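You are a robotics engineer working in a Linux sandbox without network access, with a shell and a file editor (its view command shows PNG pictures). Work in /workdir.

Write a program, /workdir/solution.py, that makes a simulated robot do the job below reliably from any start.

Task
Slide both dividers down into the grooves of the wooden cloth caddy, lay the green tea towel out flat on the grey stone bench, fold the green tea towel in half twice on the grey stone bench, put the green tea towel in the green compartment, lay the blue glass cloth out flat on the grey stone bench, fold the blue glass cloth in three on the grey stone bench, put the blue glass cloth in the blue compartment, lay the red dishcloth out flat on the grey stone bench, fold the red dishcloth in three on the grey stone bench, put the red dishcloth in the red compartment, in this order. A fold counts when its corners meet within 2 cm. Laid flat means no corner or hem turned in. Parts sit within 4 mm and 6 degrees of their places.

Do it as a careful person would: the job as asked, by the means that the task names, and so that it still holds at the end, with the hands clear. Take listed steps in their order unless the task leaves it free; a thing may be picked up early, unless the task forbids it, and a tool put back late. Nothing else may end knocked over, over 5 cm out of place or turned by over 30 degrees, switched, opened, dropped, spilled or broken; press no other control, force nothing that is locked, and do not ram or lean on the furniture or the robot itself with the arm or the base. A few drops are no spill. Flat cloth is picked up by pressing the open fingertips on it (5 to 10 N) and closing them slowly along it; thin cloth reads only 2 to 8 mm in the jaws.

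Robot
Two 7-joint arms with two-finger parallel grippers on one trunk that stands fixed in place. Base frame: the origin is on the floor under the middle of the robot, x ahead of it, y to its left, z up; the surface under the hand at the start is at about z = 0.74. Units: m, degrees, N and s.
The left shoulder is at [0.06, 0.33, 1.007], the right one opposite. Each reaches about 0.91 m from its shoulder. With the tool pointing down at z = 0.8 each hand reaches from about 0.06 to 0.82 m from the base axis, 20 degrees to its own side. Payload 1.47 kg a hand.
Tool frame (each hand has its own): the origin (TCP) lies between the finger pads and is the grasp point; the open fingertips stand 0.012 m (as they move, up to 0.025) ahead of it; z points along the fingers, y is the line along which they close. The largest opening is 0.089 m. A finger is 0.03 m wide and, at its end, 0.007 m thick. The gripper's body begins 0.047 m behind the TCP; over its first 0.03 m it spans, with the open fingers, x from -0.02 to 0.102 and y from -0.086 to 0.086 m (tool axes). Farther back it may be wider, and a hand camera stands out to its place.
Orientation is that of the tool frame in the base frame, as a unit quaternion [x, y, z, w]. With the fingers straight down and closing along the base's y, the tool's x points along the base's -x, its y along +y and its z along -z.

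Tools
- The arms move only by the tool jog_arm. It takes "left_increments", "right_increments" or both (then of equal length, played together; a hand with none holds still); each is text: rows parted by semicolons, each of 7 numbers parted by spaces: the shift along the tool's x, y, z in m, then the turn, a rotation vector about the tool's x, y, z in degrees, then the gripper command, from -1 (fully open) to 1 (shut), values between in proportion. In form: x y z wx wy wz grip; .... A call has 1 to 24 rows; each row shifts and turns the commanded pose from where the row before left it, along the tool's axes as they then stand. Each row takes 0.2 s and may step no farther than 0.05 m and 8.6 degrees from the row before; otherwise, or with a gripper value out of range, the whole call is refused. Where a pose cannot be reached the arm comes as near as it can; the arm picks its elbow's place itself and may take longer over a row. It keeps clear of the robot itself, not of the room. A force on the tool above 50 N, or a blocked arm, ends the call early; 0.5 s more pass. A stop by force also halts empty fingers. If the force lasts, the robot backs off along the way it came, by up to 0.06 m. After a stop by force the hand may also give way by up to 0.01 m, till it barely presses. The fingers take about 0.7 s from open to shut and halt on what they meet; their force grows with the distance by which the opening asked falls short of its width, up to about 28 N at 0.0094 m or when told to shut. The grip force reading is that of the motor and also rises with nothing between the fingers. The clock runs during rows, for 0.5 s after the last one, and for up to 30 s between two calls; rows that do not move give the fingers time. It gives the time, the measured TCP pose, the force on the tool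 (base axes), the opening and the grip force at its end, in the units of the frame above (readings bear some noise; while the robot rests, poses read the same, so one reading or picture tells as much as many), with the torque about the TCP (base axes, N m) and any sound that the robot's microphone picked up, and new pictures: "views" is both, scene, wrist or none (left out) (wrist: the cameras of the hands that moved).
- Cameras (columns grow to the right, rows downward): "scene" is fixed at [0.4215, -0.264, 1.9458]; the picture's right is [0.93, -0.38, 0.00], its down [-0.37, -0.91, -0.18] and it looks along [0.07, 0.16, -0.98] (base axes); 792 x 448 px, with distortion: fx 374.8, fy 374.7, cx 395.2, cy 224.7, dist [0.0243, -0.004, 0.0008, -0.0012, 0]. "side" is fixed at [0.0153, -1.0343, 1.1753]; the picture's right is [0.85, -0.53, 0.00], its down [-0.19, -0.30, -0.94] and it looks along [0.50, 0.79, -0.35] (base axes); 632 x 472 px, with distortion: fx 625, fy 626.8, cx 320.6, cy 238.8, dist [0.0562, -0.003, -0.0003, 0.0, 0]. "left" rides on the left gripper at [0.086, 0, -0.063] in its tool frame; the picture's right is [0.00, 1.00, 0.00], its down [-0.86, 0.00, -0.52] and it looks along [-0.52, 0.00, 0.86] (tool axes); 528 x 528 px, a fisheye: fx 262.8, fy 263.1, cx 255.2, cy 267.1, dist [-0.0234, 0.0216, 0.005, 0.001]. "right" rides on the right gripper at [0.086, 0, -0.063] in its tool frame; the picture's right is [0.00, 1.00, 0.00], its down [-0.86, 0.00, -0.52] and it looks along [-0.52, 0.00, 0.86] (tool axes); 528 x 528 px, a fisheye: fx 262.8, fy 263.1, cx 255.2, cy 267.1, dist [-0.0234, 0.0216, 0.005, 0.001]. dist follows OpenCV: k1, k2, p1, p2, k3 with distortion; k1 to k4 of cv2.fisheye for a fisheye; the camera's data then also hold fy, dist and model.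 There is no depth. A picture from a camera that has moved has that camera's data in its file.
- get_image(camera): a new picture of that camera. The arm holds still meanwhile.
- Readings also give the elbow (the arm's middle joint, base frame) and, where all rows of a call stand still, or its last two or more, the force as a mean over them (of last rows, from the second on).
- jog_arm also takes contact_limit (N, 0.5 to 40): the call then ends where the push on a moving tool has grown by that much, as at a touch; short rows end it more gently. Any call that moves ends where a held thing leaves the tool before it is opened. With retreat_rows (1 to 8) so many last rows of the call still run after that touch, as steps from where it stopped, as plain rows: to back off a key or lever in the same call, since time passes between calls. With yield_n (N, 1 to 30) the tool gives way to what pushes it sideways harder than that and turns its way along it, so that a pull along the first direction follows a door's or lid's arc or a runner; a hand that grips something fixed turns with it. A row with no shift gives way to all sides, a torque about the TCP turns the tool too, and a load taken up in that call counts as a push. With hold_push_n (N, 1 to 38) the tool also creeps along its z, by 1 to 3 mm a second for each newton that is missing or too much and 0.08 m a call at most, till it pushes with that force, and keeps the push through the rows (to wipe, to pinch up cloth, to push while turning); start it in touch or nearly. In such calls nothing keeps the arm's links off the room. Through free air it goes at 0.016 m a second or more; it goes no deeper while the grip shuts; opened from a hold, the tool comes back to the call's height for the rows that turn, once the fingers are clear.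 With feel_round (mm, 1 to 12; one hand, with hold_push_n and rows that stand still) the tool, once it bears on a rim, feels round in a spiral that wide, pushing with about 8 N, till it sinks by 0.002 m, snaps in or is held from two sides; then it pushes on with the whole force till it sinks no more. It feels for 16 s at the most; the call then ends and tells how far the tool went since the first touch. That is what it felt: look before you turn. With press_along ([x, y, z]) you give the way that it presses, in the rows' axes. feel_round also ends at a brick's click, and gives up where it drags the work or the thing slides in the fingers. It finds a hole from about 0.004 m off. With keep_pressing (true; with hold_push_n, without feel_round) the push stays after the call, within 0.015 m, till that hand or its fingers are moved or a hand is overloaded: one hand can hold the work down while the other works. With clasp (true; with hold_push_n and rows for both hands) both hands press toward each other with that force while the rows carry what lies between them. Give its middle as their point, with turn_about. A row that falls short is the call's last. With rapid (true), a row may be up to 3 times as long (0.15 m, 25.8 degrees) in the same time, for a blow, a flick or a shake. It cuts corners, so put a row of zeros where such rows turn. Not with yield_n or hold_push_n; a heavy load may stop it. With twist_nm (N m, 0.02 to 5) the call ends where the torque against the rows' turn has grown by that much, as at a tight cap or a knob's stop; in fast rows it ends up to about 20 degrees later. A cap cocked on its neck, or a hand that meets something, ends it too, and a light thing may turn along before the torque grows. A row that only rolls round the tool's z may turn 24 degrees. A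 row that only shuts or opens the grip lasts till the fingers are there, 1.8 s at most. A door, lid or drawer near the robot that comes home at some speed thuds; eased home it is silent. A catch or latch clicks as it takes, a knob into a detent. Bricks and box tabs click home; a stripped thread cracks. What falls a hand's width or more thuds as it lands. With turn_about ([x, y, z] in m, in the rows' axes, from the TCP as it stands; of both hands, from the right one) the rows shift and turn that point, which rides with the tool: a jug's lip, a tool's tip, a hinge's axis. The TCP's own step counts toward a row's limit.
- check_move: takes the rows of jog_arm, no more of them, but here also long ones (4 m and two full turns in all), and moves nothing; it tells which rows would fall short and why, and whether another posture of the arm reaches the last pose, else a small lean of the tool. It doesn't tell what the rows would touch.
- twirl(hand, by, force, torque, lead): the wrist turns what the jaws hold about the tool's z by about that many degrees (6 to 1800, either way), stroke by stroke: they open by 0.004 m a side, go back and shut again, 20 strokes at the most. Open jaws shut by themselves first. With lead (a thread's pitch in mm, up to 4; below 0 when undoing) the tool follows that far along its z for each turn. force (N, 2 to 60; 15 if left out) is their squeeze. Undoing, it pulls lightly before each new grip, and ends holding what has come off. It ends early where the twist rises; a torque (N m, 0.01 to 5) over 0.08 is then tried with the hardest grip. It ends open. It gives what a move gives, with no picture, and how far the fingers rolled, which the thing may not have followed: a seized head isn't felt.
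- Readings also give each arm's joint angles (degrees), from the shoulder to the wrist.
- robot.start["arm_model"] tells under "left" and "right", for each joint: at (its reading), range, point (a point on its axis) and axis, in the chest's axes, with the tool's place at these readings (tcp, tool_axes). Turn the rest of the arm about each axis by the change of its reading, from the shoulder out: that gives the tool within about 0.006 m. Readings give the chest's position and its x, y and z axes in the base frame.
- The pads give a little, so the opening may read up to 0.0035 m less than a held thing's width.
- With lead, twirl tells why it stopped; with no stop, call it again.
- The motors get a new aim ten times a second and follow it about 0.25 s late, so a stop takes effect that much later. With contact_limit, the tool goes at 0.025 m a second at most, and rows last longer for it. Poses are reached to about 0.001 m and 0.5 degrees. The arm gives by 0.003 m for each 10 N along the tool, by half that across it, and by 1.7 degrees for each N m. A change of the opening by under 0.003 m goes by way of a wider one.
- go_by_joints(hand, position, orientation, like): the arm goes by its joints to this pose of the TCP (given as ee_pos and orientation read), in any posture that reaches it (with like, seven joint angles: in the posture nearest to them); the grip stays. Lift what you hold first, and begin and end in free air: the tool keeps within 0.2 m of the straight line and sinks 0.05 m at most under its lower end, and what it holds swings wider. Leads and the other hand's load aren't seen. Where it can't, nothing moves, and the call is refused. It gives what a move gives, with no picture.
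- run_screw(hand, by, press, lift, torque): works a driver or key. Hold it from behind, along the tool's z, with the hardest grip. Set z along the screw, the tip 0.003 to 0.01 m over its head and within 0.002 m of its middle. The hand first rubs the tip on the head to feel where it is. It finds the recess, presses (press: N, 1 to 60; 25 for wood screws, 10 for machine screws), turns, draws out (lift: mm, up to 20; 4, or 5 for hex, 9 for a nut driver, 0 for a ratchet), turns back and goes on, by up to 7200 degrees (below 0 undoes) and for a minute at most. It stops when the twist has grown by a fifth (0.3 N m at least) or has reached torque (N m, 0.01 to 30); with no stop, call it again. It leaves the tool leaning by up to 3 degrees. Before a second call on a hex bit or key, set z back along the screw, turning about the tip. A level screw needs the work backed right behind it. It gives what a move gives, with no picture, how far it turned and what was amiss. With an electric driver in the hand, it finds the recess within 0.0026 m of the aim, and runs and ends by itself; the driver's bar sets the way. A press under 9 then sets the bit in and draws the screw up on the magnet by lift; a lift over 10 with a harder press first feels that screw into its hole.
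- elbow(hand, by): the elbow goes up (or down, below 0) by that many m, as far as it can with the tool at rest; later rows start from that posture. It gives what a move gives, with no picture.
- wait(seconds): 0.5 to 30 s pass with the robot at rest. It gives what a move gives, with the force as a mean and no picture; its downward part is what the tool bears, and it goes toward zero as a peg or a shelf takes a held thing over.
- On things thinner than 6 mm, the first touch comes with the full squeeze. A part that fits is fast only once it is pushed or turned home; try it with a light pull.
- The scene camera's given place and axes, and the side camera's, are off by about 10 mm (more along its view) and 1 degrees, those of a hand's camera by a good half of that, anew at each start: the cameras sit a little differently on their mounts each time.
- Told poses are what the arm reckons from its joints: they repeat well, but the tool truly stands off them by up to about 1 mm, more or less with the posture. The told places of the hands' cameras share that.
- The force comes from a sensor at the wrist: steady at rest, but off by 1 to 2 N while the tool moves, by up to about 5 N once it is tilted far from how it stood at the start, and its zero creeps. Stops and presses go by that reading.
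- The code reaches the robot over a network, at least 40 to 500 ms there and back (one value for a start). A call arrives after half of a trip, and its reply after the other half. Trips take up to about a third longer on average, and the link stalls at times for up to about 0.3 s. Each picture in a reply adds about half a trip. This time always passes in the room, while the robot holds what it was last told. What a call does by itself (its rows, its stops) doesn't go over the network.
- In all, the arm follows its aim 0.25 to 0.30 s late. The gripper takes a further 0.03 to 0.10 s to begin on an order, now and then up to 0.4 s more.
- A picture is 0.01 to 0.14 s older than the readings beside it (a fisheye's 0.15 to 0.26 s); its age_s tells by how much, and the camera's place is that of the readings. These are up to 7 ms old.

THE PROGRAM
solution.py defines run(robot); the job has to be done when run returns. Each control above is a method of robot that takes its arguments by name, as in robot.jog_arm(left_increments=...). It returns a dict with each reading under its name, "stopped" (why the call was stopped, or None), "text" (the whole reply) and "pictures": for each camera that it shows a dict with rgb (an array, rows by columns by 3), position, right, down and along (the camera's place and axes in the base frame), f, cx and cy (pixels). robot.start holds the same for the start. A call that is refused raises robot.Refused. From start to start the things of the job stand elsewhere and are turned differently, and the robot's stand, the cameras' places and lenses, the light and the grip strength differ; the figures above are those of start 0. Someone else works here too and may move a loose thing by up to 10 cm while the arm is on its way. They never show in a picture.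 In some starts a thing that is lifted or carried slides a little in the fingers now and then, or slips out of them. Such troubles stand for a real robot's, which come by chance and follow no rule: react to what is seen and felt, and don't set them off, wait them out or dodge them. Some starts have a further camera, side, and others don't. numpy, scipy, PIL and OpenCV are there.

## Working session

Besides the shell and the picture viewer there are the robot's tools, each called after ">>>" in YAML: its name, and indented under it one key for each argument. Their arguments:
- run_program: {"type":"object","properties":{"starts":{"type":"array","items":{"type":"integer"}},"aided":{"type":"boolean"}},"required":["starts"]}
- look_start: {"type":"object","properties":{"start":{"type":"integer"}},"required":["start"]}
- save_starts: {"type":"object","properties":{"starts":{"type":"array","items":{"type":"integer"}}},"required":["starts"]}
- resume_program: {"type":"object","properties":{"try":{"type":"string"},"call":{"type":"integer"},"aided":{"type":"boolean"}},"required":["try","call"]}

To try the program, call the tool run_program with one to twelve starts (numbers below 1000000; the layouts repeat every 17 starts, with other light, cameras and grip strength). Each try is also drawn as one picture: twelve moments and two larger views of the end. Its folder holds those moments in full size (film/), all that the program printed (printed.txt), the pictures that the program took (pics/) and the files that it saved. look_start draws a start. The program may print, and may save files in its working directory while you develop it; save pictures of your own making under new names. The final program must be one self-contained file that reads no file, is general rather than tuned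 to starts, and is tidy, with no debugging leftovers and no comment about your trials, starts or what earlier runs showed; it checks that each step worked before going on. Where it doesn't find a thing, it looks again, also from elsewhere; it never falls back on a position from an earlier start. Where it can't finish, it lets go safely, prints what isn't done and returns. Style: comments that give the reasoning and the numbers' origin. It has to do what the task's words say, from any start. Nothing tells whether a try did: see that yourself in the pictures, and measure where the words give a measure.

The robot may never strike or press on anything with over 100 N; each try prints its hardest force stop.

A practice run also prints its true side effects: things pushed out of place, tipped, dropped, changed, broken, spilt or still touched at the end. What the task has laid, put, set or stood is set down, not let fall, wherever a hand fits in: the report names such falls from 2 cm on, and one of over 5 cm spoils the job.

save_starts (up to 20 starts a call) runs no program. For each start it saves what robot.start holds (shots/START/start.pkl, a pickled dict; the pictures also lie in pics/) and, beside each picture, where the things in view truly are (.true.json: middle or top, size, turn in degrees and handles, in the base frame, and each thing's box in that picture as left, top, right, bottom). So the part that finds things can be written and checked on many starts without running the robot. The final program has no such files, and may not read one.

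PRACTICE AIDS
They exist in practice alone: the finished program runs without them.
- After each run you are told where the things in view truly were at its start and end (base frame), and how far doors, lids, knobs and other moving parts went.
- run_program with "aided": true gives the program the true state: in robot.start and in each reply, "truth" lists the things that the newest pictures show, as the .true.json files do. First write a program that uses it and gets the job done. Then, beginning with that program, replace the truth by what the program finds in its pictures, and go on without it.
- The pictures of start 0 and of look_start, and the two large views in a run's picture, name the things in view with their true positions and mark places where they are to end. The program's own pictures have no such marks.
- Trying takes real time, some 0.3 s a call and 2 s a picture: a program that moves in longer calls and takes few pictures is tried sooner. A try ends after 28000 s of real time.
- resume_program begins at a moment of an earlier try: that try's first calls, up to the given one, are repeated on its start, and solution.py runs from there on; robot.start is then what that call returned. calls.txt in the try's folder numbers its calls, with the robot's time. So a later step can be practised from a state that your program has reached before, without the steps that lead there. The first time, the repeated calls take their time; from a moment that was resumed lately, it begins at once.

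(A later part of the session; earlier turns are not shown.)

```bash
cd /workdir/dev; cat src/h_cloth.py
```

```text
# ---------------------------------------------------------------- laying a cloth flat

class Lost(Trouble):
    """The cloth is not in the lane."""


class Cloth:
    def __init__(self, work, colour, parking):
        self.work, self.colour = work, colour
        self.long, self.short = CLOTH_SIZE[colour]
        self.diagonal = float(np.hypot(self.long, self.short))
        self.place = np.array([work.front + 0.28, 0.27])
        self.parking = np.array([work.front + 0.2, parking])
        self.held = []  # where the hands last let go of it

    def shows_in_lane(self, view):
        outline = find_cloth(view, self.colour, self.work)
        if outline is None or outline.centre[1] < self.work.lane_right() - 0.03:
            return None
        self.place = (outline.rim.min(axis=0) + outline.rim.max(axis=0)) / 2
        return outline

    def see(self):
        w = self.work
        for height in (0.31, 0.33, 0.36, 0.4):
            outline = self.shows_in_lane(w.look_down(self.place, height))
            if outline and (outline.whole or height == 0.4):
                return outline
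            if not outline and not any(self.shows_in_lane(view) for view in w.lane_views()):
                break
        raise Lost("the cloth was not found")

    def work_place(self, width):
        """Where the middle of something this wide is best put for both hands to work on it."""
        return np.array([max(self.work.front + 0.26, 0.51), self.work.lane_middle(width)])

    def was_held(self, xy):
        return any(norm(xy - spot) < 0.06 for spot in self.held)

    def lay_flat(self):
        """Hanging and trailing opens the heap, but the cloth remembers its creases, and small flaps
        stay turned in. Those on top are swept out; those beneath come on top when it is turned over."""
        best, stalls, turned_over = 0.0, 0, False
        for _ in range(24):
            try:
                outline = self.see()
                spread = Spread(outline)
                DEV.state(self, outline, spread)  #DEV
                if spread.opened:
                    outline, spread = self.sweep_out(outline, spread)
                if spread.flat:
                    return outline
                stalls, best = (0, spread.fill) if spread.fill > best + 0.03 else (stalls + 1, best)
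                turned_over = not turned_over and (stalls == 3 or stalls > 0 and spread.opened and spread.missing.max() < 0.065)
                if stalls > 4 or not self.lay_by_two(outline, turned_over):
                    self.lay_by_one(outline.tips)
                    best = 0.0
            except Lost:
                raise
            except Trouble as trouble:
                DEV.log("TROUBLE", trouble)  #DEV
                self.work.put_down()
                best = min(best, 0.3)
        raise Trouble("it would not lie flat")

    def sweep_out(self, outline, spread):
        """Sweep toward the corners of the hems that are too short, for as long as that helps."""
        def merit():
            return spread.fill - np.maximum(spread.short, 0).sum() - spread.blunt.sum()

        best, in_vain = merit(), []
        for _ in range(10):
            options = []
            for i in range(4):
                for j, direction in (((i + 1) % 4, unit(spread.hems[i])), (i, -unit(spread.hems[i]))):
                    lack = (spread.corners[j] - spread.shown[j]) @ direction
                    need = max(spread.short[i], 1.5 * spread.blunt[j])
                    alike = [norm(xy - spread.shown[j]) < 0.1 for xy, way in in_vain if way @ direction > 0.7]
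                    if need > 0.009 and not any(alike):
                        rank = need * (1 + self.was_held(spread.shown[j])) + 0.5 * lack + 2 * spread.blunt[j]
                        options.append((rank / (1 + 2 * len(alike)), j, 2 * i + 1 - j, direction, min(max(need, lack), 0.09)))
            if spread.flat or not spread.opened or not options or len(in_vain) == 3:
                break
            _, j, other, direction, depth = max(options, key=lambda option: option[0])
            in_vain.append((spread.shown[j], direction))
            if self.sweep(outline, spread.shown[j], spread.shown[other % 4], direction, depth):
                outline = self.see()
                spread = Spread(outline)
                DEV.state(self, outline, spread)  #DEV
            if merit() > best + 0.012:
                best, in_vain = merit(), []
        return outline, spread

    def sweep(self, outline, corner, far_corner, direction, depth):
        """One hand holds the far end of a hem down, while the other grazes along it and off its corner.
        That unrolls a flap and drives out ridges. Across the weave the cloth would only be pulled askew."""
        w = self.work
        inward = across(direction) * np.sign(across(direction) @ (outline.centre - corner))
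        start = outline.nearest(corner - (depth + 0.03) * direction - 0.03 * inward) + 0.018 * inward
        way = ((corner - start) @ direction + depth + 0.006) * direction
        end = np.clip(start + way, [0.29, w.lane_right() + 0.035], [w.back - 0.055, w.left_wall - 0.065])
        shift = end - start - way
        if norm(shift) > 0.012:
            spot = outline.centre + 0.06 * unit(shift)
            w.slide(Hold(spot, bearing(shift), 0.08, 90), (spot + shift, 0))
            start, far_corner, self.place = start + shift, far_corner + shift, self.place + shift
        anchor = far_corner + 0.04 * direction + 0.025 * inward
        for spot in (anchor, (2 * anchor + start) / 3 + 0.04 * inward, anchor + 0.1 * inward):
            holds = Hold(start, bearing(direction) + DEV.pick("blade", (0, 90)), 0.012, 45, way=end - start), Hold(spot, bearing(direction), 0.025, 90)
            plans = [(*plan, hand) for hand in HANDS for plan in [w.pair_plan(dict(zip((hand, OTHER[hand]), holds)))] if plan]
            if plans:
                break
        else:
            DEV.log("SWEEP none", start, end)  #DEV
            return False
        _, poses, hand = min(plans, key=lambda plan: plan[0])
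        w.touch_down(poses, 5, rows=8)
        grazing = w.pose(hand).shifted(UP * DEV.pick("lift", (0.001, 0.0017, 0.0026)))
        w.go(hand, grazing)
        first = w.force(hand)  #DEV
        stop = w.go(hand, grazing.shifted(at(end - start, 0)), contact_limit=8)
        DEV.log("SWEEP", hand[0], mm(depth), DEV.picks, "pitch", round(poses[hand].lean @ direction), "F", first[2], "anchor", w.force(OTHER[hand]), stop); DEV.picks = {}; DEV.arrow = (start, end)  #DEV
        w.back_off(HANDS)
        return True

    def take_tip(self, hand, tips):
        """Pinch the likeliest corner that this hand reaches; gives the corner's bearing less the hand's yaw."""
        w = self.work
        options = [(0.12 * cost - tip.trust, pose, tip) for tip in tips
                   if tip.xy[0] > w.front + 0.012 and corner_hold(tip).xy[0] > w.front + 0.025
                   for cost, pose in w.pinch_poses(hand, corner_hold(tip, 45))[:1]]
        if not options:
            return None
        _, pose, tip = min(options, key=lambda option: option[0])
        DEV.log("ONE", hand, tip.xy, round(tip.trust, 2))  #DEV
        w.travel({OTHER[hand]: w.aside(OTHER[hand], tip.xy)})
        w.pinch({hand: pose})
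        return tip.outward - pose.yaw

    def lay_by_one(self, tips):
        """Hung from any point and drawn across the lane, a cloth trails one of its own corners."""
        w = self.work
        offset = self.take_tip("left", tips)
        if offset is None:
            raise Trouble("no edge of the cloth is within reach")
        length, y = self.diagonal - 0.045, w.lane_middle(0.2)
        start = np.array([w.front + 0.09, y])
        end = np.array([w.back - 0.08, min(y + 0.7 * length, w.left_wall - 0.13)])
        end = start + unit(end - start) * min(norm(end - start), length + 0.12)
        here = w.pose("left")
        yaw = min(w.yaws("left", (start + end) / 2, bearing(end - start) - offset + 180, 360, -6), key=lambda y: abs(y - here.yaw))
        w.carry({"left": aloft(here.tip[:2] + 0.15 * (start - here.tip[:2]), 0.6 * length, here.yaw + 0.4 * (yaw - here.yaw))},
                {"left": aloft(start, length + 0.04, yaw)})
        w.check_hold(["left"])
        self.place = (start + end) / 2
        w.trail(lambda xy, height: {"left": aloft(xy, height, yaw)}, length, start, end)
        self.held = []
        w.let_go(["left"])

    def lay_by_two(self, outline, turn_over):
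        """Hang the cloth between both hands, draw it taut and lay it down. Tells whether two tips lent themselves to it."""
        w = self.work
        tips = [t for t in outline.tips if t.xy[0] > w.front + 0.008 and corner_hold(t).xy[0] > w.front + 0.022]
        pairs = []
        for left in tips:
            for right in tips:
                line = left.xy - right.xy
                if 0.11 < norm(line) < self.diagonal - 0.05 and abs(wrap(bearing(line) - 90)) < 115:
                    behind = np.mean((outline.inside - right.xy) @ across(unit(line)) < 0)
                    # Best are two open corners with a whole hem between them, and all the cloth on one
                    # side of it. What was held last time cannot have fallen open, so it is left to hang now.
                    hem = max(np.exp(-((norm(line) - side) / 0.025) ** 2) for side in (self.long, self.short))
                    merit = (sum(t.trust + 0.6 * t.clean - 0.2 * self.was_held(t.xy) for t in (left, right))
                             + 0.5 * hem * min(left.clean, right.clean) + 0.5 * norm(line) / self.long
                             - 2 * min(behind, 1 - behind) + 0.1 * behind)
                    pairs.append((merit, {"left": left, "right": right}, 1.0 if behind > 0.5 else -1.0))
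        plans = []
        for merit, pair, body in sorted(pairs, key=lambda p: -p[0])[:8]:
            turn = wrap(90 - bearing(pair["left"].xy - pair["right"].xy))
            # In the air each corner shall point as it will on the bench.
            turns = {h: turn + np.clip(wrap(bearing([-body, SIDE[h]]) - pair[h].outward - turn), -50, 50) for h in HANDS}
            plan = w.pair_plan({h: corner_hold(pair[h]) for h in HANDS}, lambda h, pose: max(
                abs(pose.yaw + turns[h] - w.middle_yaw(h, [0.45, w.lane_middle(self.long) + SIDE[h] * self.long / 2])) - 140, 0) / 12)
            if plan:
                plans.append((merit - 0.05 * plan[0], plan[1], turns, turn, body, pair))
        if not plans or max(p[0] for p in plans) < 0.9:
            return False
        merit, poses, turns, turn, body, pair = max(plans, key=lambda p: p[0])
        DEV.log("TWO", round(merit, 2), [(t.xy, round(t.trust, 2), round(t.clean, 2)) for t in pair.values()], "turn", round(turn), "body", body, "over", turn_over)  #DEV
        self.held = [t.xy for t in pair.values()]
        w.pinch(poses, {h: -SIDE[h] * heading(90 - turn) for h in HANDS})
        held = np.array([w.pose(h).tip[:2] for h in HANDS])
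        span = norm(held[0] - held[1]) - 0.004

        def both(centre, height, part=1.0):
            half = heading(90 - turn * (1 - part)) * span / 2
            return {h: aloft(centre + SIDE[h] * half, height, poses[h].yaw + part * turns[h]) for h in HANDS}

        def run(length):
            near = np.clip(w.back - 0.23 - length, w.front + 0.06, max(w.front + 0.06, 0.34))
            ends = np.array([[min(near + length + 0.16, w.back - 0.07), 0], [near, 0]]) + [0, w.lane_middle(self.long)]
            return ends if (body > 0) != turn_over else ends[::-1]

        # A corner leaves the jaws level, so the cloth hangs 45 mm less than it is long.
        length = self.short - 0.045
        origin, start = held.mean(axis=0), run(length)[0]
        w.carry(*(both(origin + part * (start - origin), (length + 0.045) * min(1, 0.25 + 1.2 * part), part)
                  for part in np.linspace(0.1, 1, 6)))
        w.check_hold(HANDS)
        span = max(self.long + 0.01, span + 0.02)
        w.carry(both(start, length + 0.045), contact_limit=3)
        span = norm(w.pose("left").tip - w.pose("right").tip) - 0.008
        DEV.log("SPAN", round(span + 0.008, 3))  #DEV
        if span < self.long - 0.09 or min(t.trust for t in pair.values()) < 0.5:
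            length = self.long - 0.03
        start, end = run(length)
        w.carry(both(start, length + 0.045))
        self.place = (start + 2 * end) / 3
        w.trail(both, length, start, end)
        self.held = [w.pose(h).tip[:2] for h in HANDS]
        w.let_go(HANDS) if turn_over else w.smooth_off(HANDS, {h: (0, -SIDE[h]) for h in HANDS})
        return True

    def park(self):
        """Clear the lane: put the cloth on the free bench beyond the tray, with one corner trailing."""
        for _ in range(4):
            tips = self.see().tips
            if self.take_tip("right", tips) is not None:
                return self.ferry(self.parking + [0.07, 0], self.parking - [0.08, 0], 150)
            self.lay_by_one(tips)
        raise Trouble("the right hand does not reach it")

    def fetch(self):
        """Bring the cloth into the lane from where it waits, or from wherever it has fallen."""
        w = self.work
        for spot in (self.parking, w.caddy.centre, *([w.front + 0.25, y] for y in (-0.6, -0.85, -1.05))):
            outline = find_cloth(w.look_right(np.array(spot)), self.colour, w, anywhere=True)
            if outline and norm(outline.centre - spot) > 0.09:
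                outline = find_cloth(w.look_right(outline.centre), self.colour, w, anywhere=True)
            if outline:
                tips = [t for t in outline.tips if w.free_floor(t.xy[None])[0] > 0.045 and w.from_caddy(at(t.xy, 0)[None])[0] > 0]
                if self.take_tip("right", tips) is None:
                    self.take_anywhere(outline.inside)
                break
        else:
            self.take_anywhere(w.caddy.to_base(self.in_compartment()))
        self.ferry(np.array([w.front + 0.38, w.lane_right() + 0.15]), np.array([w.front + 0.1, w.lane_right() + 0.31]), 200)
        self.held = []

    def take_anywhere(self, points):
        """Pinch a cloth that lies on or in something: at one of its points, with a free floor beneath."""
        w = self.work
        if len(points) < 50:
            raise Trouble("the cloth is nowhere on the bench")
        merit = np.minimum(w.free_floor(points), 0.045) - 0.1 * np.linalg.norm(points - points.mean(axis=0), axis=1)
        for spot in points[np.argsort(-merit)[:400:20]]:
            floor = BENCH_Z if w.from_caddy(at(spot, 0)[None])[0] > 0 else CADDY_FLOOR
            for _, pose in w.pinch_poses("right", Hold(spot, w.caddy.yaw + 90, 0.04, 45, floor))[:1]:
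                DEV.log("ONE anywhere", spot)  #DEV
                return w.pinch({"right": pose})
        raise Trouble("the cloth lies out of reach")

    def in_compartment(self):
        """The cloth's white lines over the floor of its own colour, as points in the caddy's axes."""
        w = self.work
        middle, width = COMPARTMENTS[self.colour]
        for _ in range(3):
            before = w.caddy
            view = w.look_right(before.to_base([0, middle]), 0.27)
            w.see_caddy(view.picture)
            if w.caddy.apart(before) < 0.02:
                break
        grid = Grid((-0.14, middle - width / 2 + 0.004), (0.14, middle + width / 2 - 0.004), 0, 0.002)
        rgb = view.sample(at(w.caddy.to_base(grid.xy), CADDY_FLOOR + 0.005))
        weakest = rgb.min(axis=-1)
        return grid.xy[(weakest > 1.6 * np.percentile(weakest, 40) + 8) & (woodiness(rgb) < 0.12)]

    def ferry(self, start, end, yaw):
        """Take the cloth that the right hand has pinched over the caddy, and trail it from start to end."""
        w = self.work
        here, length = w.pose("right"), self.diagonal - 0.045
        # Straight up first, so that it drags no neighbour along.
        lifted = here.tip[:2] + 0.05 * unit(w.shoulder["right"][:2] - here.tip[:2])
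        lifted[0] = max(lifted[0], w.front + 0.12)
        w.carry({"right": aloft(lifted, length + 0.02, (here.yaw + yaw) / 2)})
        w.check_hold(["right"])
        w.carry(*({"right": aloft(xy, length + 0.09, yaw)} for xy in (lifted + 0.1 * (start - lifted), start)))
        self.place = (start + end) / 2
        w.trail(lambda xy, height: {"right": aloft(xy, height, yaw)}, length, start, end)
        w.let_go(["right"])
        w.rise("right", 0.95)
```

```bash
cd /workdir/dev; cat src/i_fold.py src/j_job.py p1.py src/d_outline.py
```

```text
# ---------------------------------------------------------------- folding and stowing

class Folder(Cloth):
    """Folds are made by their creases: a hem that is carried over by its corners stays turned back."""

    def square_up(self, outline, depth, width, *crease):
        """Slide the cloth till the side of this depth points away from the robot and both hands reach the crease."""
        w = self.work
        for _ in range(3):
            quad = Quad(outline)
            middle, goal = quad.corners.mean(axis=0), self.work_place(max(depth - 0.06, width))
            turns = [wrap(-bearing(quad.sides[i] - quad.sides[i + 2]), 180) for i in (0, 1)]
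            turn = min(turns, key=lambda t: abs(quad.lengths[turns.index(t)] - depth) + abs(t) / 3000)
            if abs(turn) < 18 and quad.corners[:, 0].min() > w.front + 0.01 and quad.corners[:, 1].min() > w.lane_right() + 0.01:
                poses = self.crease_poses(quad, *crease)
                if poses:
                    DEV.result(self, "before", quad=quad)  #DEV
                    return poses
            spot = middle + 0.25 * min(depth, width) * unit(goal - middle) * (abs(turn) < 30)
            w.slide(Hold(spot, 0, 0.08, 90), (Frame(*goal, turn).to_base(spot - middle), turn))
            self.place = goal
            outline = self.see()
        raise Trouble("the hands have no room on the crease")

    def crease_poses(self, quad, part, gap, inset):
        """How both hands pinch the line that lies this part of the way from the near side to the far."""
        near_right, far_right, far_left, near_left = quad.corners
        ends = {"right": near_right + part * (far_right - near_right), "left": near_left + part * (far_left - near_left)}
        along = unit(ends["left"] - ends["right"])
        for inset in (inset, 0.014, 0.008):
            plan = self.work.pair_plan({h: Hold(ends[h] - SIDE[h] * inset * along, bearing(along), gap, 0) for h in HANDS})
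            if plan:
                DEV.log("CREASE", inset, {h[0]: (round(p.yaw), round(norm(p.lean))) for h, p in plan[1].items()})  #DEV
                return plan[1], across(along)
        return None

    def lay_off(self, forward):
        """Let go of a crease so that its ridge topples forward."""
        w = self.work
        w.move({h: w.pose(h).but(gap=0.02).shifted(UP * 0.006) for h in HANDS})
        w.set_gap({h: 0.02 for h in HANDS})
        w.carry(*({h: w.pose(h).shifted(at(0.03 * forward, up)) for h in HANDS} for up in (0.012, 0.08)), speed=0.12)

    def halve(self, outline, depth, width, layers):
        """Lift the cloth by its middle line, and trail it down with the halves hanging together."""
        w = self.work
        gap, inset = (0.04, 0.018) if layers == 1 else (DEV.pick("gap", (0.04, 0.052)), min(0.03, 0.16 * width))
        poses, forward = self.square_up(outline, depth, width, 0.5, gap, inset)
        w.pinch(poses) if layers == 1 else w.pinch_layers(poses, layers)
        now = {h: w.pose(h) for h in HANDS}
        hang = (depth - max(w.gathered[h] for h in HANDS)) / 2 + 0.005
        end = (now["left"].tip[0] + now["right"].tip[0]) / 2 - 0.46
        start = end - hang - DEV.pick("drag", (0.04, 0.07))
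        lean = DEV.pick("lean", (0, 35))

        def both(ahead, height, tilt):
            return {h: aloft(p.tip[:2] + ahead * forward, height, p.yaw, p.lean - tilt * lean * forward) for h, p in now.items()}

        w.carry(both(0.3 * start, hang + 0.02, 0.3), both(start, hang + 0.03, 0.5), speed=0.12)
        w.check_hold(HANDS)
        DEV.hanging(self, forward)  #DEV
        w.carry(both(start, hang + 0.012, 0.5), *(both(start + (end - start) * np.sin(a) ** 1.3, 0.008 + (hang + 0.004) * np.cos(a) ** 1.3, 0.5 + a / np.pi)
                                                  for a in np.radians(np.linspace(11, 90, 8))), speed=0.1)
        self.place = (now["left"].tip[:2] + now["right"].tip[:2]) / 2 + (end - hang / 2) * forward
        self.lay_off(forward)
        return self.check_fold(depth / 2, width)

    def fold_in_three(self, outline):
        """Lift the line one third in from the far hem and carry it over the near hem: a zigzag of three layers."""
        w = self.work
        gap = DEV.pick("zgap", (0.034, 0.045))
        poses, forward = self.square_up(outline, self.long, self.short, 2 / 3, gap, 0.018)
        w.pinch(poses, {h: forward for h in HANDS})
        now = {h: w.pose(h) for h in HANDS}
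        way = 2 / 3 * self.long - 0.75 * gap + DEV.pick("more", (0, 0.01))
        top = DEV.pick("top", (0.045, 0.057, 0.07))
        w.carry(*({h: aloft(p.tip[:2] + way * (1 - np.cos(np.pi * k)) / 2 * forward, 0.003 + 0.009 * k + top * np.sin(np.pi * k), p.yaw, p.lean)
                   for h, p in now.items()} for k in np.linspace(0.1, 1, 10)), speed=0.1)
        self.place = self.place + self.long / 3 * forward
        self.lay_off(forward)
        return self.check_fold(self.long / 3, self.short)

    def check_fold(self, depth, width):
        """Layers that do not meet make the packet larger than one of them."""
        outline = self.see()
        size = np.array(cv2.minAreaRect((outline.rim * 1000).astype(np.float32))[1]) / 1000
        excess = np.sort(size) - np.sort([depth, width])
        DEV.result(self, f"fold{depth*1000:.0f}x{width*1000:.0f}", outline, extra=("excess", mm(excess), "fill", round(outline.area / depth / width, 2)))  #DEV
        if np.abs(excess).max() > 0.03:
            raise Trouble("the fold came out crooked")
        return outline

    def fold(self, outline):
        if self.colour != "green":
            return self.fold_in_three(outline)
        if np.ptp(outline.rim[:, 0]) > np.ptp(outline.rim[:, 1]):
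            return self.halve(self.halve(outline, self.long, self.short, 1), self.short, self.long / 2, 2)
        return self.halve(self.halve(outline, self.short, self.long, 1), self.long, self.short / 2, 2)

    def stow(self, outline):
        """Draw the packet by one end over the caddy's wall. Lying all the way, its layers stay together."""
        w = self.work
        length, width, layers = (self.long / 2, self.short / 2, 4) if self.colour == "green" else (self.short, self.long / 3, 3)
        self.in_compartment()
        gap = DEV.pick("gap", (0.04, 0.052))
        self.inset = gap / 2 + DEV.pick("over", (0.012, 0.026) if layers == 3 else (-0.003, 0.012, 0.026))
        back = DEV.pick("back", (0, 0.03))
        goal = w.caddy.to_base([0, COMPARTMENTS[self.colour][0]])
        inward = w.caddy.u * -np.sign(w.caddy.u @ [0.5, 1])
        over_wall = inward[1] < -0.7 and DEV.pick("how", "D") == "D"
        lead = heading(-90) if over_wall else inward
        middle, turn = self.packet(outline, lead)
        place = self.work_place(length)
        if over_wall:
            place = goal - 0.2 * inward + [0, length / 2]
            place[0] = np.clip(place[0], w.front + width / 2 + 0.015, w.back - width / 2 - 0.02)
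            while place[0] > 0.5 and not w.pinch_poses("right", self.end_hold(place + [0.01, 0], lead, length)):
                place[0] -= 0.01
        w.slide(Hold(middle, bearing(lead) - turn + 90, 0.08, 90 if width > 0.1 else 30), (place, turn))
        self.place = place
        outline = self.see()
        keep = DEV.picks; DEV.result(self, "slid", outline); DEV.picks = keep  #DEV
        middle, turn = self.packet(outline, inward)
        options = w.pinch_poses("right", self.end_hold(middle, heading(bearing(inward) - turn), length))
        if not options:
            raise NoRoom("the packet is out of reach")
        _, pose = min(options, key=lambda o: o[0] + max(abs(o[1].yaw + turn - w.middle_yaw("right", goal + 0.06 * inward)) - 150, 0) / 5)
        w.travel({"left": w.aside("left", middle)})
        w.pinch_layers({"right": pose.opened(gap)}, layers)
        tail = length - self.inset - gap / 2
        end = tail - length / 2 + 0.012

        def along(ahead, height):
            return {"right": aloft(goal + ahead * inward, height, pose.yaw + turn)}

        if over_wall:
            clear = 0.065 + 0.25 * width  # the sides droop
            w.carry(along(-0.21, clear), along(-0.12, clear), along(end - 0.05, 0.055), along(end - 0.015 + back, 0.04), along(end - 0.5 * back, 0.014), speed=0.09)
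        else:
            tip = w.pose("right").tip[:2]
            w.carry(*({"right": aloft(tip - lead * tail * 0.7 * (1 - np.cos(a)), (tail + 0.08) * np.sin(a), pose.yaw)}
                      for a in np.radians([15, 30, 50, 70, 90])), along(-0.122, tail + 0.08), speed=0.12)
            w.carry(*(along(-0.122 + (end + 0.122) * np.sin(a) ** 1.3, 0.014 + tail * np.cos(a) ** 1.3) for a in np.radians(np.linspace(0, 90, 9))), speed=0.1)
        w.check_hold(["right"])
        w.smooth_off(["right"], {"right": -inward}, beyond=0.004)
        DEV.stowed(self, self.in_compartment())  #DEV

    def packet(self, outline, lead):
        """A packet's middle, and the turn that makes its near or right end point to lead."""
        middle, (a, b), yaw = cv2.minAreaRect((outline.rim * 1000).astype(np.float32))
        end = heading(yaw + 90 * (b > a))
        return np.array(middle) / 1000, wrap(bearing(lead) - bearing(end * -np.sign(end @ [1, 1])))

    def end_hold(self, middle, lead, length):
        return Hold(middle + (length / 2 - self.inset) * lead, bearing(lead) + 90, 0.06, 0)
# ---------------------------------------------------------------- the job

def clear_lane(work, cloth, waiting):
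    """See to it that this cloth, and no other, lies in the lane. A neighbour may cling to one that is carried."""
    for _ in range(10):
        views = work.lane_views()
        present = [c for c in (cloth, *waiting) if any(c.shows_in_lane(view) for view in views)]
        if present == [cloth]:
            return
        if present:
            present[-1].park()
        else:
            cloth.fetch()
    raise Trouble("the cloths do not come apart")
def main(robot):
    w=DEV.work=Hands(robot); w.survey(); L=layout(w); colour=["green","blue","green","red"][(L+SHIFT)%4]; DEV.log("STATE layout",L,colour); DEV.limit=LIMIT
    try: Dividers(w).set_both()
    except Trouble as t: DEV.log("TROUBLE",t)
    others=[Folder(w,c,y) for c,y in zip([c for c in ("green","blue","red") if c!=colour],(-0.8,-1.0))]
    DEV.focus=colour; c=Folder(w,colour,-0.6)
    for _ in range(12):
        try: clear_lane(w,c,others); c.stow(c.fold(c.lay_flat())); c.parking=w.caddy.centre
        except Trouble as t: DEV.log("TROUBLE",t); w.put_down()
        if time.time()-DEV.t0>LIMIT: break
LIMIT=2000; SHIFT=1
# ---------------------------------------------------------------- seeing cloth

CLOTH_SIZE = {"green": (0.384, 0.27), "blue": (0.239, 0.239), "red": (0.238, 0.238)}  # without white hems


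class Tip:
    """A convex corner of a silhouette. outward is the bearing of its bisector, out of the cloth, and
    trust the chance that it is one of the cloth's own corners and not the end of a crease.
    clean is near 1 where it also lies open: square, and with the weave along both edges."""

    def __init__(self, xy, outward, trust=1.0, clean=1.0):
        self.xy, self.outward, self.trust, self.clean = np.array(xy, float), outward, trust, clean


def fit_line(points):
    """A point on the best line through the points, and its direction from the first to the last."""
    middle = points.mean(axis=0)
    direction = np.linalg.svd(points - middle, full_matrices=False)[2][0]
    return middle, direction * np.sign(direction @ (points[-1] - points[0]))


def crossing(first, second):
    (p, a), (q, b) = first, second
    return p + a * np.linalg.lstsq(np.column_stack([a, -b]), q - p, rcond=None)[0][0]


class Outline:
    """A cloth's silhouette on the bench."""

    def __init__(self, view, colour, rough, shown):
        self.view, self.colour = view, colour
        self.grid = grid = Grid(rough.min(axis=0) - 0.03, rough.max(axis=0) + 0.03, BENCH_Z + 0.003, 0.001)
        self.rgb = view.sample(grid.points)
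        self.dye = tint(cv2.GaussianBlur(self.rgb, (0, 0), 1.0), colour) * shown(grid)
        dyed = (self.dye > 0.4 * np.median(self.dye[self.dye > 0.14])).astype(np.uint8)
        # Closing bridges the white lines of the pattern.
        closed = cv2.morphologyEx(cv2.medianBlur(dyed, 3), cv2.MORPH_CLOSE, grid.disc(0.009))
        border = max(cv2.findContours(closed, cv2.RETR_EXTERNAL, cv2.CHAIN_APPROX_NONE)[0], key=cv2.contourArea)
        self.mask = cv2.drawContours(np.zeros_like(closed), [border], 0, 1, -1)
        self.area = float(self.mask.sum()) * grid.cell ** 2
        self.inside = grid.xy[::4, ::4][self.mask[::4, ::4] > 0]
        self.centre = self.inside.mean(axis=0)
        self.whole = bool(view.sees(grid.points)[cv2.dilate(self.mask, grid.disc(0.008)) > 0].all())
        rim = ndimage.gaussian_filter1d(grid.low + border[:, 0, ::-1] * grid.cell, 1.5, axis=0, mode="wrap")
        if cv2.contourArea(rim.astype(np.float32), oriented=True) < 0:
            rim = rim[::-1]
        way = np.r_[0, np.cumsum(np.linalg.norm(np.diff(rim, axis=0), axis=1))]
        self.rim = np.column_stack([np.interp(np.arange(0, way[-1], 0.001), way, c) for c in rim.T])  # anticlockwise, 1 mm apart
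        self.slope = (np.gradient(self.dye, axis=0) + 1j * np.gradient(self.dye, axis=1)) * cv2.erode(self.mask, grid.disc(0.003))
        self.tips = self.find_tips()

    def nearest(self, xy):
        return self.rim[np.linalg.norm(self.rim - xy, axis=1).argmin()]

    def along_weave(self, xy, direction):
        """Near 1 where the pattern at xy runs along or square to direction, as it does at a hem."""
        slope = self.slope[np.linalg.norm(self.grid.xy - xy, axis=-1) < 0.022] / complex(*direction)
        strength = np.abs(slope) ** 2
        return float((strength * np.cos(4 * np.angle(slope))).sum() / (strength.sum() + 0.03))

    def find_tips(self):
        rim = self.rim
        before, after = rim - np.roll(rim, 20, axis=0), np.roll(rim, -20, axis=0) - rim
        bend = np.degrees(np.arctan2(before[:, 0] * after[:, 1] - before[:, 1] * after[:, 0], (before * after).sum(axis=1)))
        tips = []
        for i in np.flatnonzero((bend == ndimage.maximum_filter1d(bend, 31, mode="wrap")) & (bend > 35)):
            edges = [fit_line(rim[(i + sign * np.arange(4, 28)) % len(rim)]) for sign in (-1, 1)]
            apex = crossing(*edges)
            if norm(apex - rim[i]) > 0.008:
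                apex = rim[i]
            (_, a), (_, b) = edges
            angle = np.degrees(np.arccos(np.clip(a @ b, -1, 1)))
            # A crease through a hem makes an angle above 90 degrees, with one edge askew to the weave,
            # and it lies nearer to the middle than the corner that it hides.
            weave = [self.along_weave(p + 0.008 * d, d) for p, d in edges]
            odds = (90 - angle) / 20 + 1.6 * sum(weave) + 3.5 * (norm(apex - self.centre) / np.sqrt(self.area) - 0.9)
            clean = np.exp(-((angle - 90) / 20) ** 2) * np.clip(min(weave) / 0.7, 0, 1)
            tips.append(Tip(apex, bearing(-a - b), 1 / (1 + np.exp(-odds)), clean))
        return tips


class Quad:
    """The four straight sides that fit an outline best. Its corners go anticlockwise from the near right one."""

    def __init__(self, outline):
        rim = outline.rim
        corners = cv2.boxPoints(cv2.minAreaRect((rim * 1000).astype(np.float32))) / 1000
        corners = np.array(sorted(corners, key=lambda c: bearing(c - outline.centre)), float)
        for _ in range(2):
            ends = [np.linalg.norm(rim - c, axis=1).argmin() for c in corners]
            runs = [np.roll(rim, -a, axis=0)[:max((b - a) % len(rim), 10)] for a, b in zip(ends, np.roll(ends, -1))]
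            runs = [run[len(run) // 10:-len(run) // 10] for run in runs]
            lines = [fit_line(run) for run in runs]
            corners = np.array([crossing(lines[i - 1], lines[i]) for i in range(4)])
        self.corners = corners
        self.sides = np.roll(corners, -1, axis=0) - corners
        self.lengths = np.linalg.norm(self.sides, axis=1)


class Spread:
    """What an outline lacks of the whole cloth lying out."""

    def __init__(self, outline):
        rim = outline.rim
        self.corners = self.full_corners(outline)
        self.fill = outline.area / np.prod(CLOTH_SIZE[outline.colour])
        ends = [np.linalg.norm(rim - c, axis=1).argmin() for c in self.corners]
        self.shown = rim[ends]
        self.missing = np.linalg.norm(self.corners - self.shown, axis=1)
        self.hems = np.roll(self.corners, -1, axis=0) - self.corners
        # A limp cloth lies a little askew, so each corner is judged by its own two hems.
        points = np.array([crossing(*(fit_line(rim[(end + sign * np.arange(16, 56)) % len(rim)]) for sign in (-1, 1))) for end in ends])
        self.blunt = np.array([norm(p - outline.nearest(p)) for p in points])
        self.short = np.linalg.norm(self.hems, axis=1) - np.linalg.norm(np.roll(points, -1, axis=0) - points, axis=1)
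        self.opened = self.fill > 0.72 and self.missing.max() < 0.1
        # The narrowest flap that stays turned in is 15 mm wide, and as a dog's ear 10 mm deep.
        self.flat = self.fill > 0.93 and self.blunt.max() < 0.0065 and self.short.max() < 0.012

    @staticmethod
    def full_corners(outline):
        """The rectangle of the cloth's size that covers the outline and runs along as much of the rim as it can."""
        half, best = np.array(CLOTH_SIZE[outline.colour]) / 2, (-np.inf, None)
        for yaw in np.arange(0, 180, 0.5):
            frame = Frame(0, 0, yaw)
            rim = frame.to_own(outline.rim[::3])
            low, high = np.percentile(rim, [4, 96], axis=0)
            for flush in ((0, 0), (0, 1), (1, 0), (1, 1)):
                middle = np.where(flush, high - half, low + half)
                beyond = (np.abs(rim - middle) - half).max(axis=1)
                score = np.exp(-(beyond / 0.004) ** 2).sum() - np.maximum(beyond - 0.004, 0).sum() / 0.005
                if score > best[0]:
                    best = (score, frame.to_base(middle + half * CORNERS))
        return best[1]


def find_cloth(view, colour, work, anywhere=False):
    """The outline of a cloth on the bench (anywhere: on the caddy too), or None where too little of it shows."""
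    def shown(grid):
        middle, width = COMPARTMENTS[colour]
        uv = work.caddy.to_own(grid.xy)
        clear = (np.abs(uv - [0, middle]) > [CADDY_HALF[0], width / 2 + 0.01] if anywhere else np.abs(uv) > CADDY_HALF).any(axis=-1)
        if work.tray and colour == "red":
            clear &= (np.abs(work.tray.to_own(grid.xy)) > TRAY_HALF + 0.015).any(axis=-1)
        return view.sees(grid.points) & clear & (grid.xy[..., 0] > work.front)

    grid = Grid((work.front, -1.25), (work.back + 0.03, work.left_wall + 0.03), BENCH_Z, 0.004)
    near = np.linalg.norm(grid.xy - view.position[:2], axis=-1) < 1.3 * (view.position[2] - BENCH_Z)
    dyed = ((tint(view.sample(grid.points), colour) > 0.16) & shown(grid) & near).astype(np.uint8)
    blobs = cv2.morphologyEx(cv2.medianBlur(dyed, 3), cv2.MORPH_CLOSE, grid.disc(0.016))
    count, labels, stats, _ = cv2.connectedComponentsWithStats(blobs)
    if count < 2 or stats[1:, cv2.CC_STAT_AREA].max() * grid.cell ** 2 < 0.003:
        return None
    return Outline(view, colour, grid.xy[labels == 1 + stats[1:, cv2.CC_STAT_AREA].argmax()], shown)
```

```bash
cd /workdir/dev; cat src/f_dividers.py src/b_vision.py; cat dry.sh; ls; cat build.py
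```

```text
# ---------------------------------------------------------------- setting the dividers

class Dividers:
    """Moves the dividers from their tray into the grooves, with the right hand."""

    GRIP_Z = DIVIDER_TOP - 0.006  # the pads then cover 31 of its 45 mm
    OPENING = 0.03  # the neighbour in the tray stands 44 mm away

    def __init__(self, work):
        self.work = work

    def set_both(self):
        for _ in range(8):
            empty = [v for v in GROOVES if v not in self.work.seated]
            if not empty:
                return
            try:
                self.take(empty[0])
                self.insert(empty[0])
            except Trouble as trouble:  #DEV
                DEV.log("TROUBLE", trouble); assert not self.holding()  #DEV
            except Trouble:
                if self.holding():
                    raise
            self.inspect()
        raise Trouble("a divider would not stay in its groove")

    def holding(self):
        return self.work.asked_gap["right"] == 0 and 0.001 < self.work.gap("right") < 0.008

    def yaw_for(self, frame):
        w = self.work
        return min(w.yaws("right", frame.centre, frame.yaw), key=lambda y: abs(y + 20 - w.middle_yaw("right", frame.centre)))

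    def find_tray(self):
        w = self.work
        tray = w.tray
        for _ in range(6):
            if tray is None:
                w.swing("right", Pose([0.45, -0.55, 1.08], 160))
                tray = spot_tray(w.look("right"), w.caddy) or spot_tray(w.look("scene"), w.caddy)
                continue
            w.swing("right", w.viewpoint("right", tray.centre, 0.27, self.yaw_for(tray)))
            view = w.look("right")
            tray, aimed = spot_tray(view, w.caddy, tray), tray
            if tray and tray.apart(aimed, 180) < 0.03:
                w.tray = tray
                return view
        raise Trouble("the tray with the dividers was not found")

    def take(self, groove):
        w = self.work
        view = self.find_tray()
        slots = [Frame(*w.tray.to_base([0, v]), w.tray.yaw) for v in (-0.022, 0.022)]
        found = [d for d in (fit_divider(view, slot, DIVIDER_TOP) for slot in slots) if d]
        if not found:
            raise Trouble("no divider stands in the tray")
        divider = min(found, key=lambda d: norm(d.centre - w.caddy.centre))
        yaw = self.yaw_for(divider)
        w.go("right", w.viewpoint("right", divider.centre, 0.25, yaw))
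        divider = fit_divider(w.look("right"), divider, DIVIDER_TOP)
        if divider is None:
            raise Trouble("the divider has been moved")
        grip = Pose(at(divider.centre, self.GRIP_Z), yaw + wrap(divider.yaw - yaw, 180), gap=self.OPENING)
        w.go("right", grip.shifted(UP * 0.04))
        if w.go("right", grip, contact_limit=4):
            w.go("right", grip.shifted(UP * 0.1))
            raise Trouble("the fingers met something on their way round the divider")
        w.set_gap({"right": 0.0})
        w.go("right", grip.but(gap=0.0).shifted(UP * 0.06), speed=0.08)
        if not self.holding():
            raise Trouble("the divider is not in the fingers")

    def insert(self, groove):
        w = self.work
        # With the TCP at this height the divider's foot is level with the rim.
        mouth = self.GRIP_Z + CADDY_RIM - (DIVIDER_TOP - DIVIDER_HEIGHT)
        for _ in range(4):
            caddy = w.caddy
            place = Frame(*caddy.to_base([0, groove]), caddy.yaw)
            yaw = min(w.yaws("right", place.centre, place.yaw), key=lambda y: abs(y - w.pose("right").yaw))
            above = Pose(at(place.centre, mouth + 0.014), yaw)
            w.go("right", above, speed=0.15)
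            w.see_caddy(w.picture("right"))
            if w.caddy.apart(caddy) < 0.005:
                break
        place = Frame(*w.caddy.to_base([0, groove]), w.caddy.yaw)
        aim = Pose(at(place.centre, mouth + 0.002), yaw + wrap(place.yaw - yaw, 180))
        w.go("right", aim)
        w.go("right", aim)
        for radius in (0, 0.0015, 0.0025, 0.0035, 0.0045, 0.0045):
            z = w.pose("right").p[2]
            ring = [aim.but(p=at(place.to_base(radius * heading(a)), z)) for a in range(0, 361, 45)]
            w.go("right", *ring[:9 if radius else 3], aim.but(p=at(place.centre, z)), hold_push_n=2)
            DEV.log("depth", radius, round(mouth - w.pose("right").p[2], 4), "off", place.to_own(w.pose("right").p), "yaw err", round(w.pose("right").yaw - aim.yaw, 2), "tilt torque", round(np.dot(w.read["right_wrist_torque"][:2], place.v), 2))  #DEV
            if mouth - w.pose("right").p[2] > 0.027:
                break
        w.go("right", w.pose("right").but(p=at(w.pose("right").p, mouth - DIVIDER_HEIGHT - 0.003)), contact_limit=6)
        DEV.log("depth end", mouth - w.pose("right").p[2])  #DEV
        if w.pose("right").p[2] > mouth - DIVIDER_HEIGHT + 0.003:
            raise Trouble("the divider does not enter its grooves")
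        w.set_gap({"right": self.OPENING})

    def inspect(self):
        """See from above which grooves hold a divider that is level with the rim."""
        w = self.work
        w.rise("right", CADDY_RIM + 0.07)
        yaw = min(w.yaws("right", w.caddy.centre, w.caddy.yaw), key=lambda y: abs(y - w.pose("right").yaw))
        w.go("right", w.viewpoint("right", w.caddy.to_base([0, np.mean(GROOVES)]), 0.26, yaw))
        picture = w.picture("right")
        w.see_caddy(picture)
        w.seated = []
        for groove in GROOVES:
            place = Frame(*w.caddy.to_base([0, groove]), w.caddy.yaw)
            divider = fit_divider(View(picture, w.mount["right"]), place, CADDY_RIM)
            DEV.log("seated?", divider and place.to_own(divider.centre))  #DEV
            if divider and abs(place.to_own(divider.centre)[1]) < 0.003:
                w.seated.append(groove)
# ---------------------------------------------------------------- pictures

class View:
    """A picture with its camera. mount (shift in m, turn in degrees, in the camera's own axes)
    corrects the told place of the camera."""

    def __init__(self, picture, mount=np.zeros(6)):
        self.picture, self.rgb = picture, picture["rgb"]
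        told = np.array([picture[k] for k in ("right", "down", "along")], float).T
        told = Rotation.from_matrix(told).as_matrix()
        self.position = np.asarray(picture["position"], float) + told @ mount[:3]
        self.axes = told @ turned(mount[3:])
        self.fisheye = picture.get("model") == "fisheye"

    def pixels(self, points):
        """Columns and rows of points in the base frame; far off the picture for what is not in view."""
        pic = self.picture
        q = (np.asarray(points, float) - self.position) @ self.axes
        k = np.r_[pic.get("dist", []), np.zeros(5)]
        off_axis = np.hypot(q[..., 0], q[..., 1]) + 1e-12
        angle = np.arctan2(off_axis, q[..., 2])
        if self.fisheye:
            a2 = angle ** 2
            scale = angle * (1 + a2 * (k[0] + a2 * (k[1] + a2 * (k[2] + a2 * k[3])))) / off_axis
            x, y = q[..., 0] * scale, q[..., 1] * scale
        else:
            depth = np.maximum(q[..., 2], 1e-3)
            u, v = q[..., 0] / depth, q[..., 1] / depth
            r2 = u * u + v * v
            scale = 1 + r2 * (k[0] + r2 * (k[1] + r2 * k[4]))
            x = u * scale + 2 * k[2] * u * v + k[3] * (r2 + 2 * u * u)
            y = v * scale + 2 * k[3] * u * v + k[2] * (r2 + 2 * v * v)
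        out = np.stack([pic["f"] * x + pic["cx"], pic.get("fy", pic["f"]) * y + pic["cy"]], axis=-1)
        out[angle > 1.05] = -1000  # the fisheye's picture circle ends about 61 degrees off its axis
        return out

    def sample(self, points, layer=None):
        """The picture (or a layer of its size) at a two-dimensional array of points."""
        layer = self.rgb if layer is None else layer
        return cv2.remap(layer.astype(np.float32), self.pixels(points).astype(np.float32), None, cv2.INTER_LINEAR)

    def sees(self, points):
        """Which points are in the picture and, for a hand's camera, above the fingers in it."""
        px = self.pixels(points)
        rows, columns = self.rgb.shape[:2]
        last_row = self.picture["cy"] + 0.10 * self.picture["f"] if self.fisheye else rows - 2
        return (px[..., 0] > 1) & (px[..., 0] < columns - 2) & (px[..., 1] > 1) & (px[..., 1] < last_row)


class Grid:
    """A patch of a level plane, for seeing pictures from straight above. Rows go along x."""

    def __init__(self, low, high, z, cell):
        self.low, self.cell = np.array(low, float), cell
        x, y = (np.arange(low[i], high[i], cell) for i in (0, 1))
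        self.xy = np.stack(np.meshgrid(x, y, indexing="ij"), axis=-1)
        self.points = at(self.xy, z)

    def value(self, layer, xy):
        index = (np.asarray(xy) - self.low) / self.cell
        flat = index.reshape(-1, 2).T
        return ndimage.map_coordinates(layer.astype(np.float32), flat, order=1).reshape(index.shape[:-1])

    def disc(self, radius):
        size = 2 * int(round(radius / self.cell)) + 1
        return cv2.getStructuringElement(cv2.MORPH_ELLIPSE, (size, size))


def balanced(picture):
    """The picture with its colour cast and exposure taken out: the stone becomes a grey of 120."""
    view = View(picture)
    grid = Grid((0.34, -0.95), (0.78, 0.48), BENCH_Z, 0.008)
    distance = np.linalg.norm(grid.points - view.position, axis=-1)
    rgb = view.sample(grid.points)[view.sees(grid.points) & (distance < 2.5 * (view.position[2] - BENCH_Z))]
    pale = rgb[(rgb.min(axis=1) > 0.72 * rgb.max(axis=1)) & (rgb.min(axis=1) > 25)]
    if len(pale) < 30:
        return picture
    return {**picture, "rgb": (picture["rgb"] * (120 / np.median(pale, axis=0))).astype(np.float32)}


def tint(rgb, colour):
    """How strongly a pixel shows the colour, whatever the brightness: about 0 for stone, walls and
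    white, 0.3 to 0.6 for the dyed cloths and the caddy's floors."""
    r, g, b = np.moveaxis(np.asarray(rgb, np.float32), -1, 0)
    if colour == "green":
        return (g - np.maximum(r, b)) / (g + 8)
    if colour == "blue":
        return (b - np.maximum(r, g)) / (b + 8)
    # Wood is reddish too, but its green stands well above its blue.
    return (r - g - 1.5 * np.abs(g - b)) / (r + 8)
#!/bin/bash
# dry.sh layouts...
for L in "$@"; do echo $L; done | OMP_NUM_THREADS=1 xargs -P2 -I{} sh -c 'python3 fake2.py {} >/dev/null'
for L in "$@"; do echo "== $L stowed $(grep -c 'RESULT stowed' /tmp/fk$L/log.txt)"; grep -E "TROUBLE|Error|NO ROOM|SWEEP none" /tmp/fk$L/log.txt | grep -v AssertionError | cut -c1-150 | sort | uniq -c | sort -rn | head -4; done
b58.py
b60.py
base0.py
build.py
crop.py
devlog.py
dry.sh
e1.py
e2.py
e3.py
e4.py
e5.py
e6.py
e7.py
e8.py
ed.py
fake.py
fake2.py
flatset.py
gath.py
kin0.py
lay.py
lg.py
lib.py
mk.py
mont.py
mont2.py
p1.py
pat.py
pitch.py
show.sh
src
src_old1
st.sh
stops.sh
t.py
tipdata.py
tools.py
two.py
x1.py
x2.py
x3.py
x4.py
x5.py
x6.py
x7.py
x8.py
x9.py
xlib.py
import sys,glob,re,os
os.chdir('/workdir/dev')
src="\n\n".join(open(f).read() for f in sorted(glob.glob('src/*.py')))
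if '--final' in sys.argv:
    src="\n".join(l for l in src.split("\n") if not l.rstrip().endswith('#DEV'))
else:
    src=src.replace("def run(robot)","def main(robot)")+open('devlog.py').read()+open('lay.py').read()
    open('lib.py','w').write(src)
    if '--lib' in sys.argv: sys.exit()
    for f in sys.argv[1:]: src+="\n"+open(f).read()
compile(src,'solution.py','exec')
open('/workdir/solution.py','w').write(src)
```

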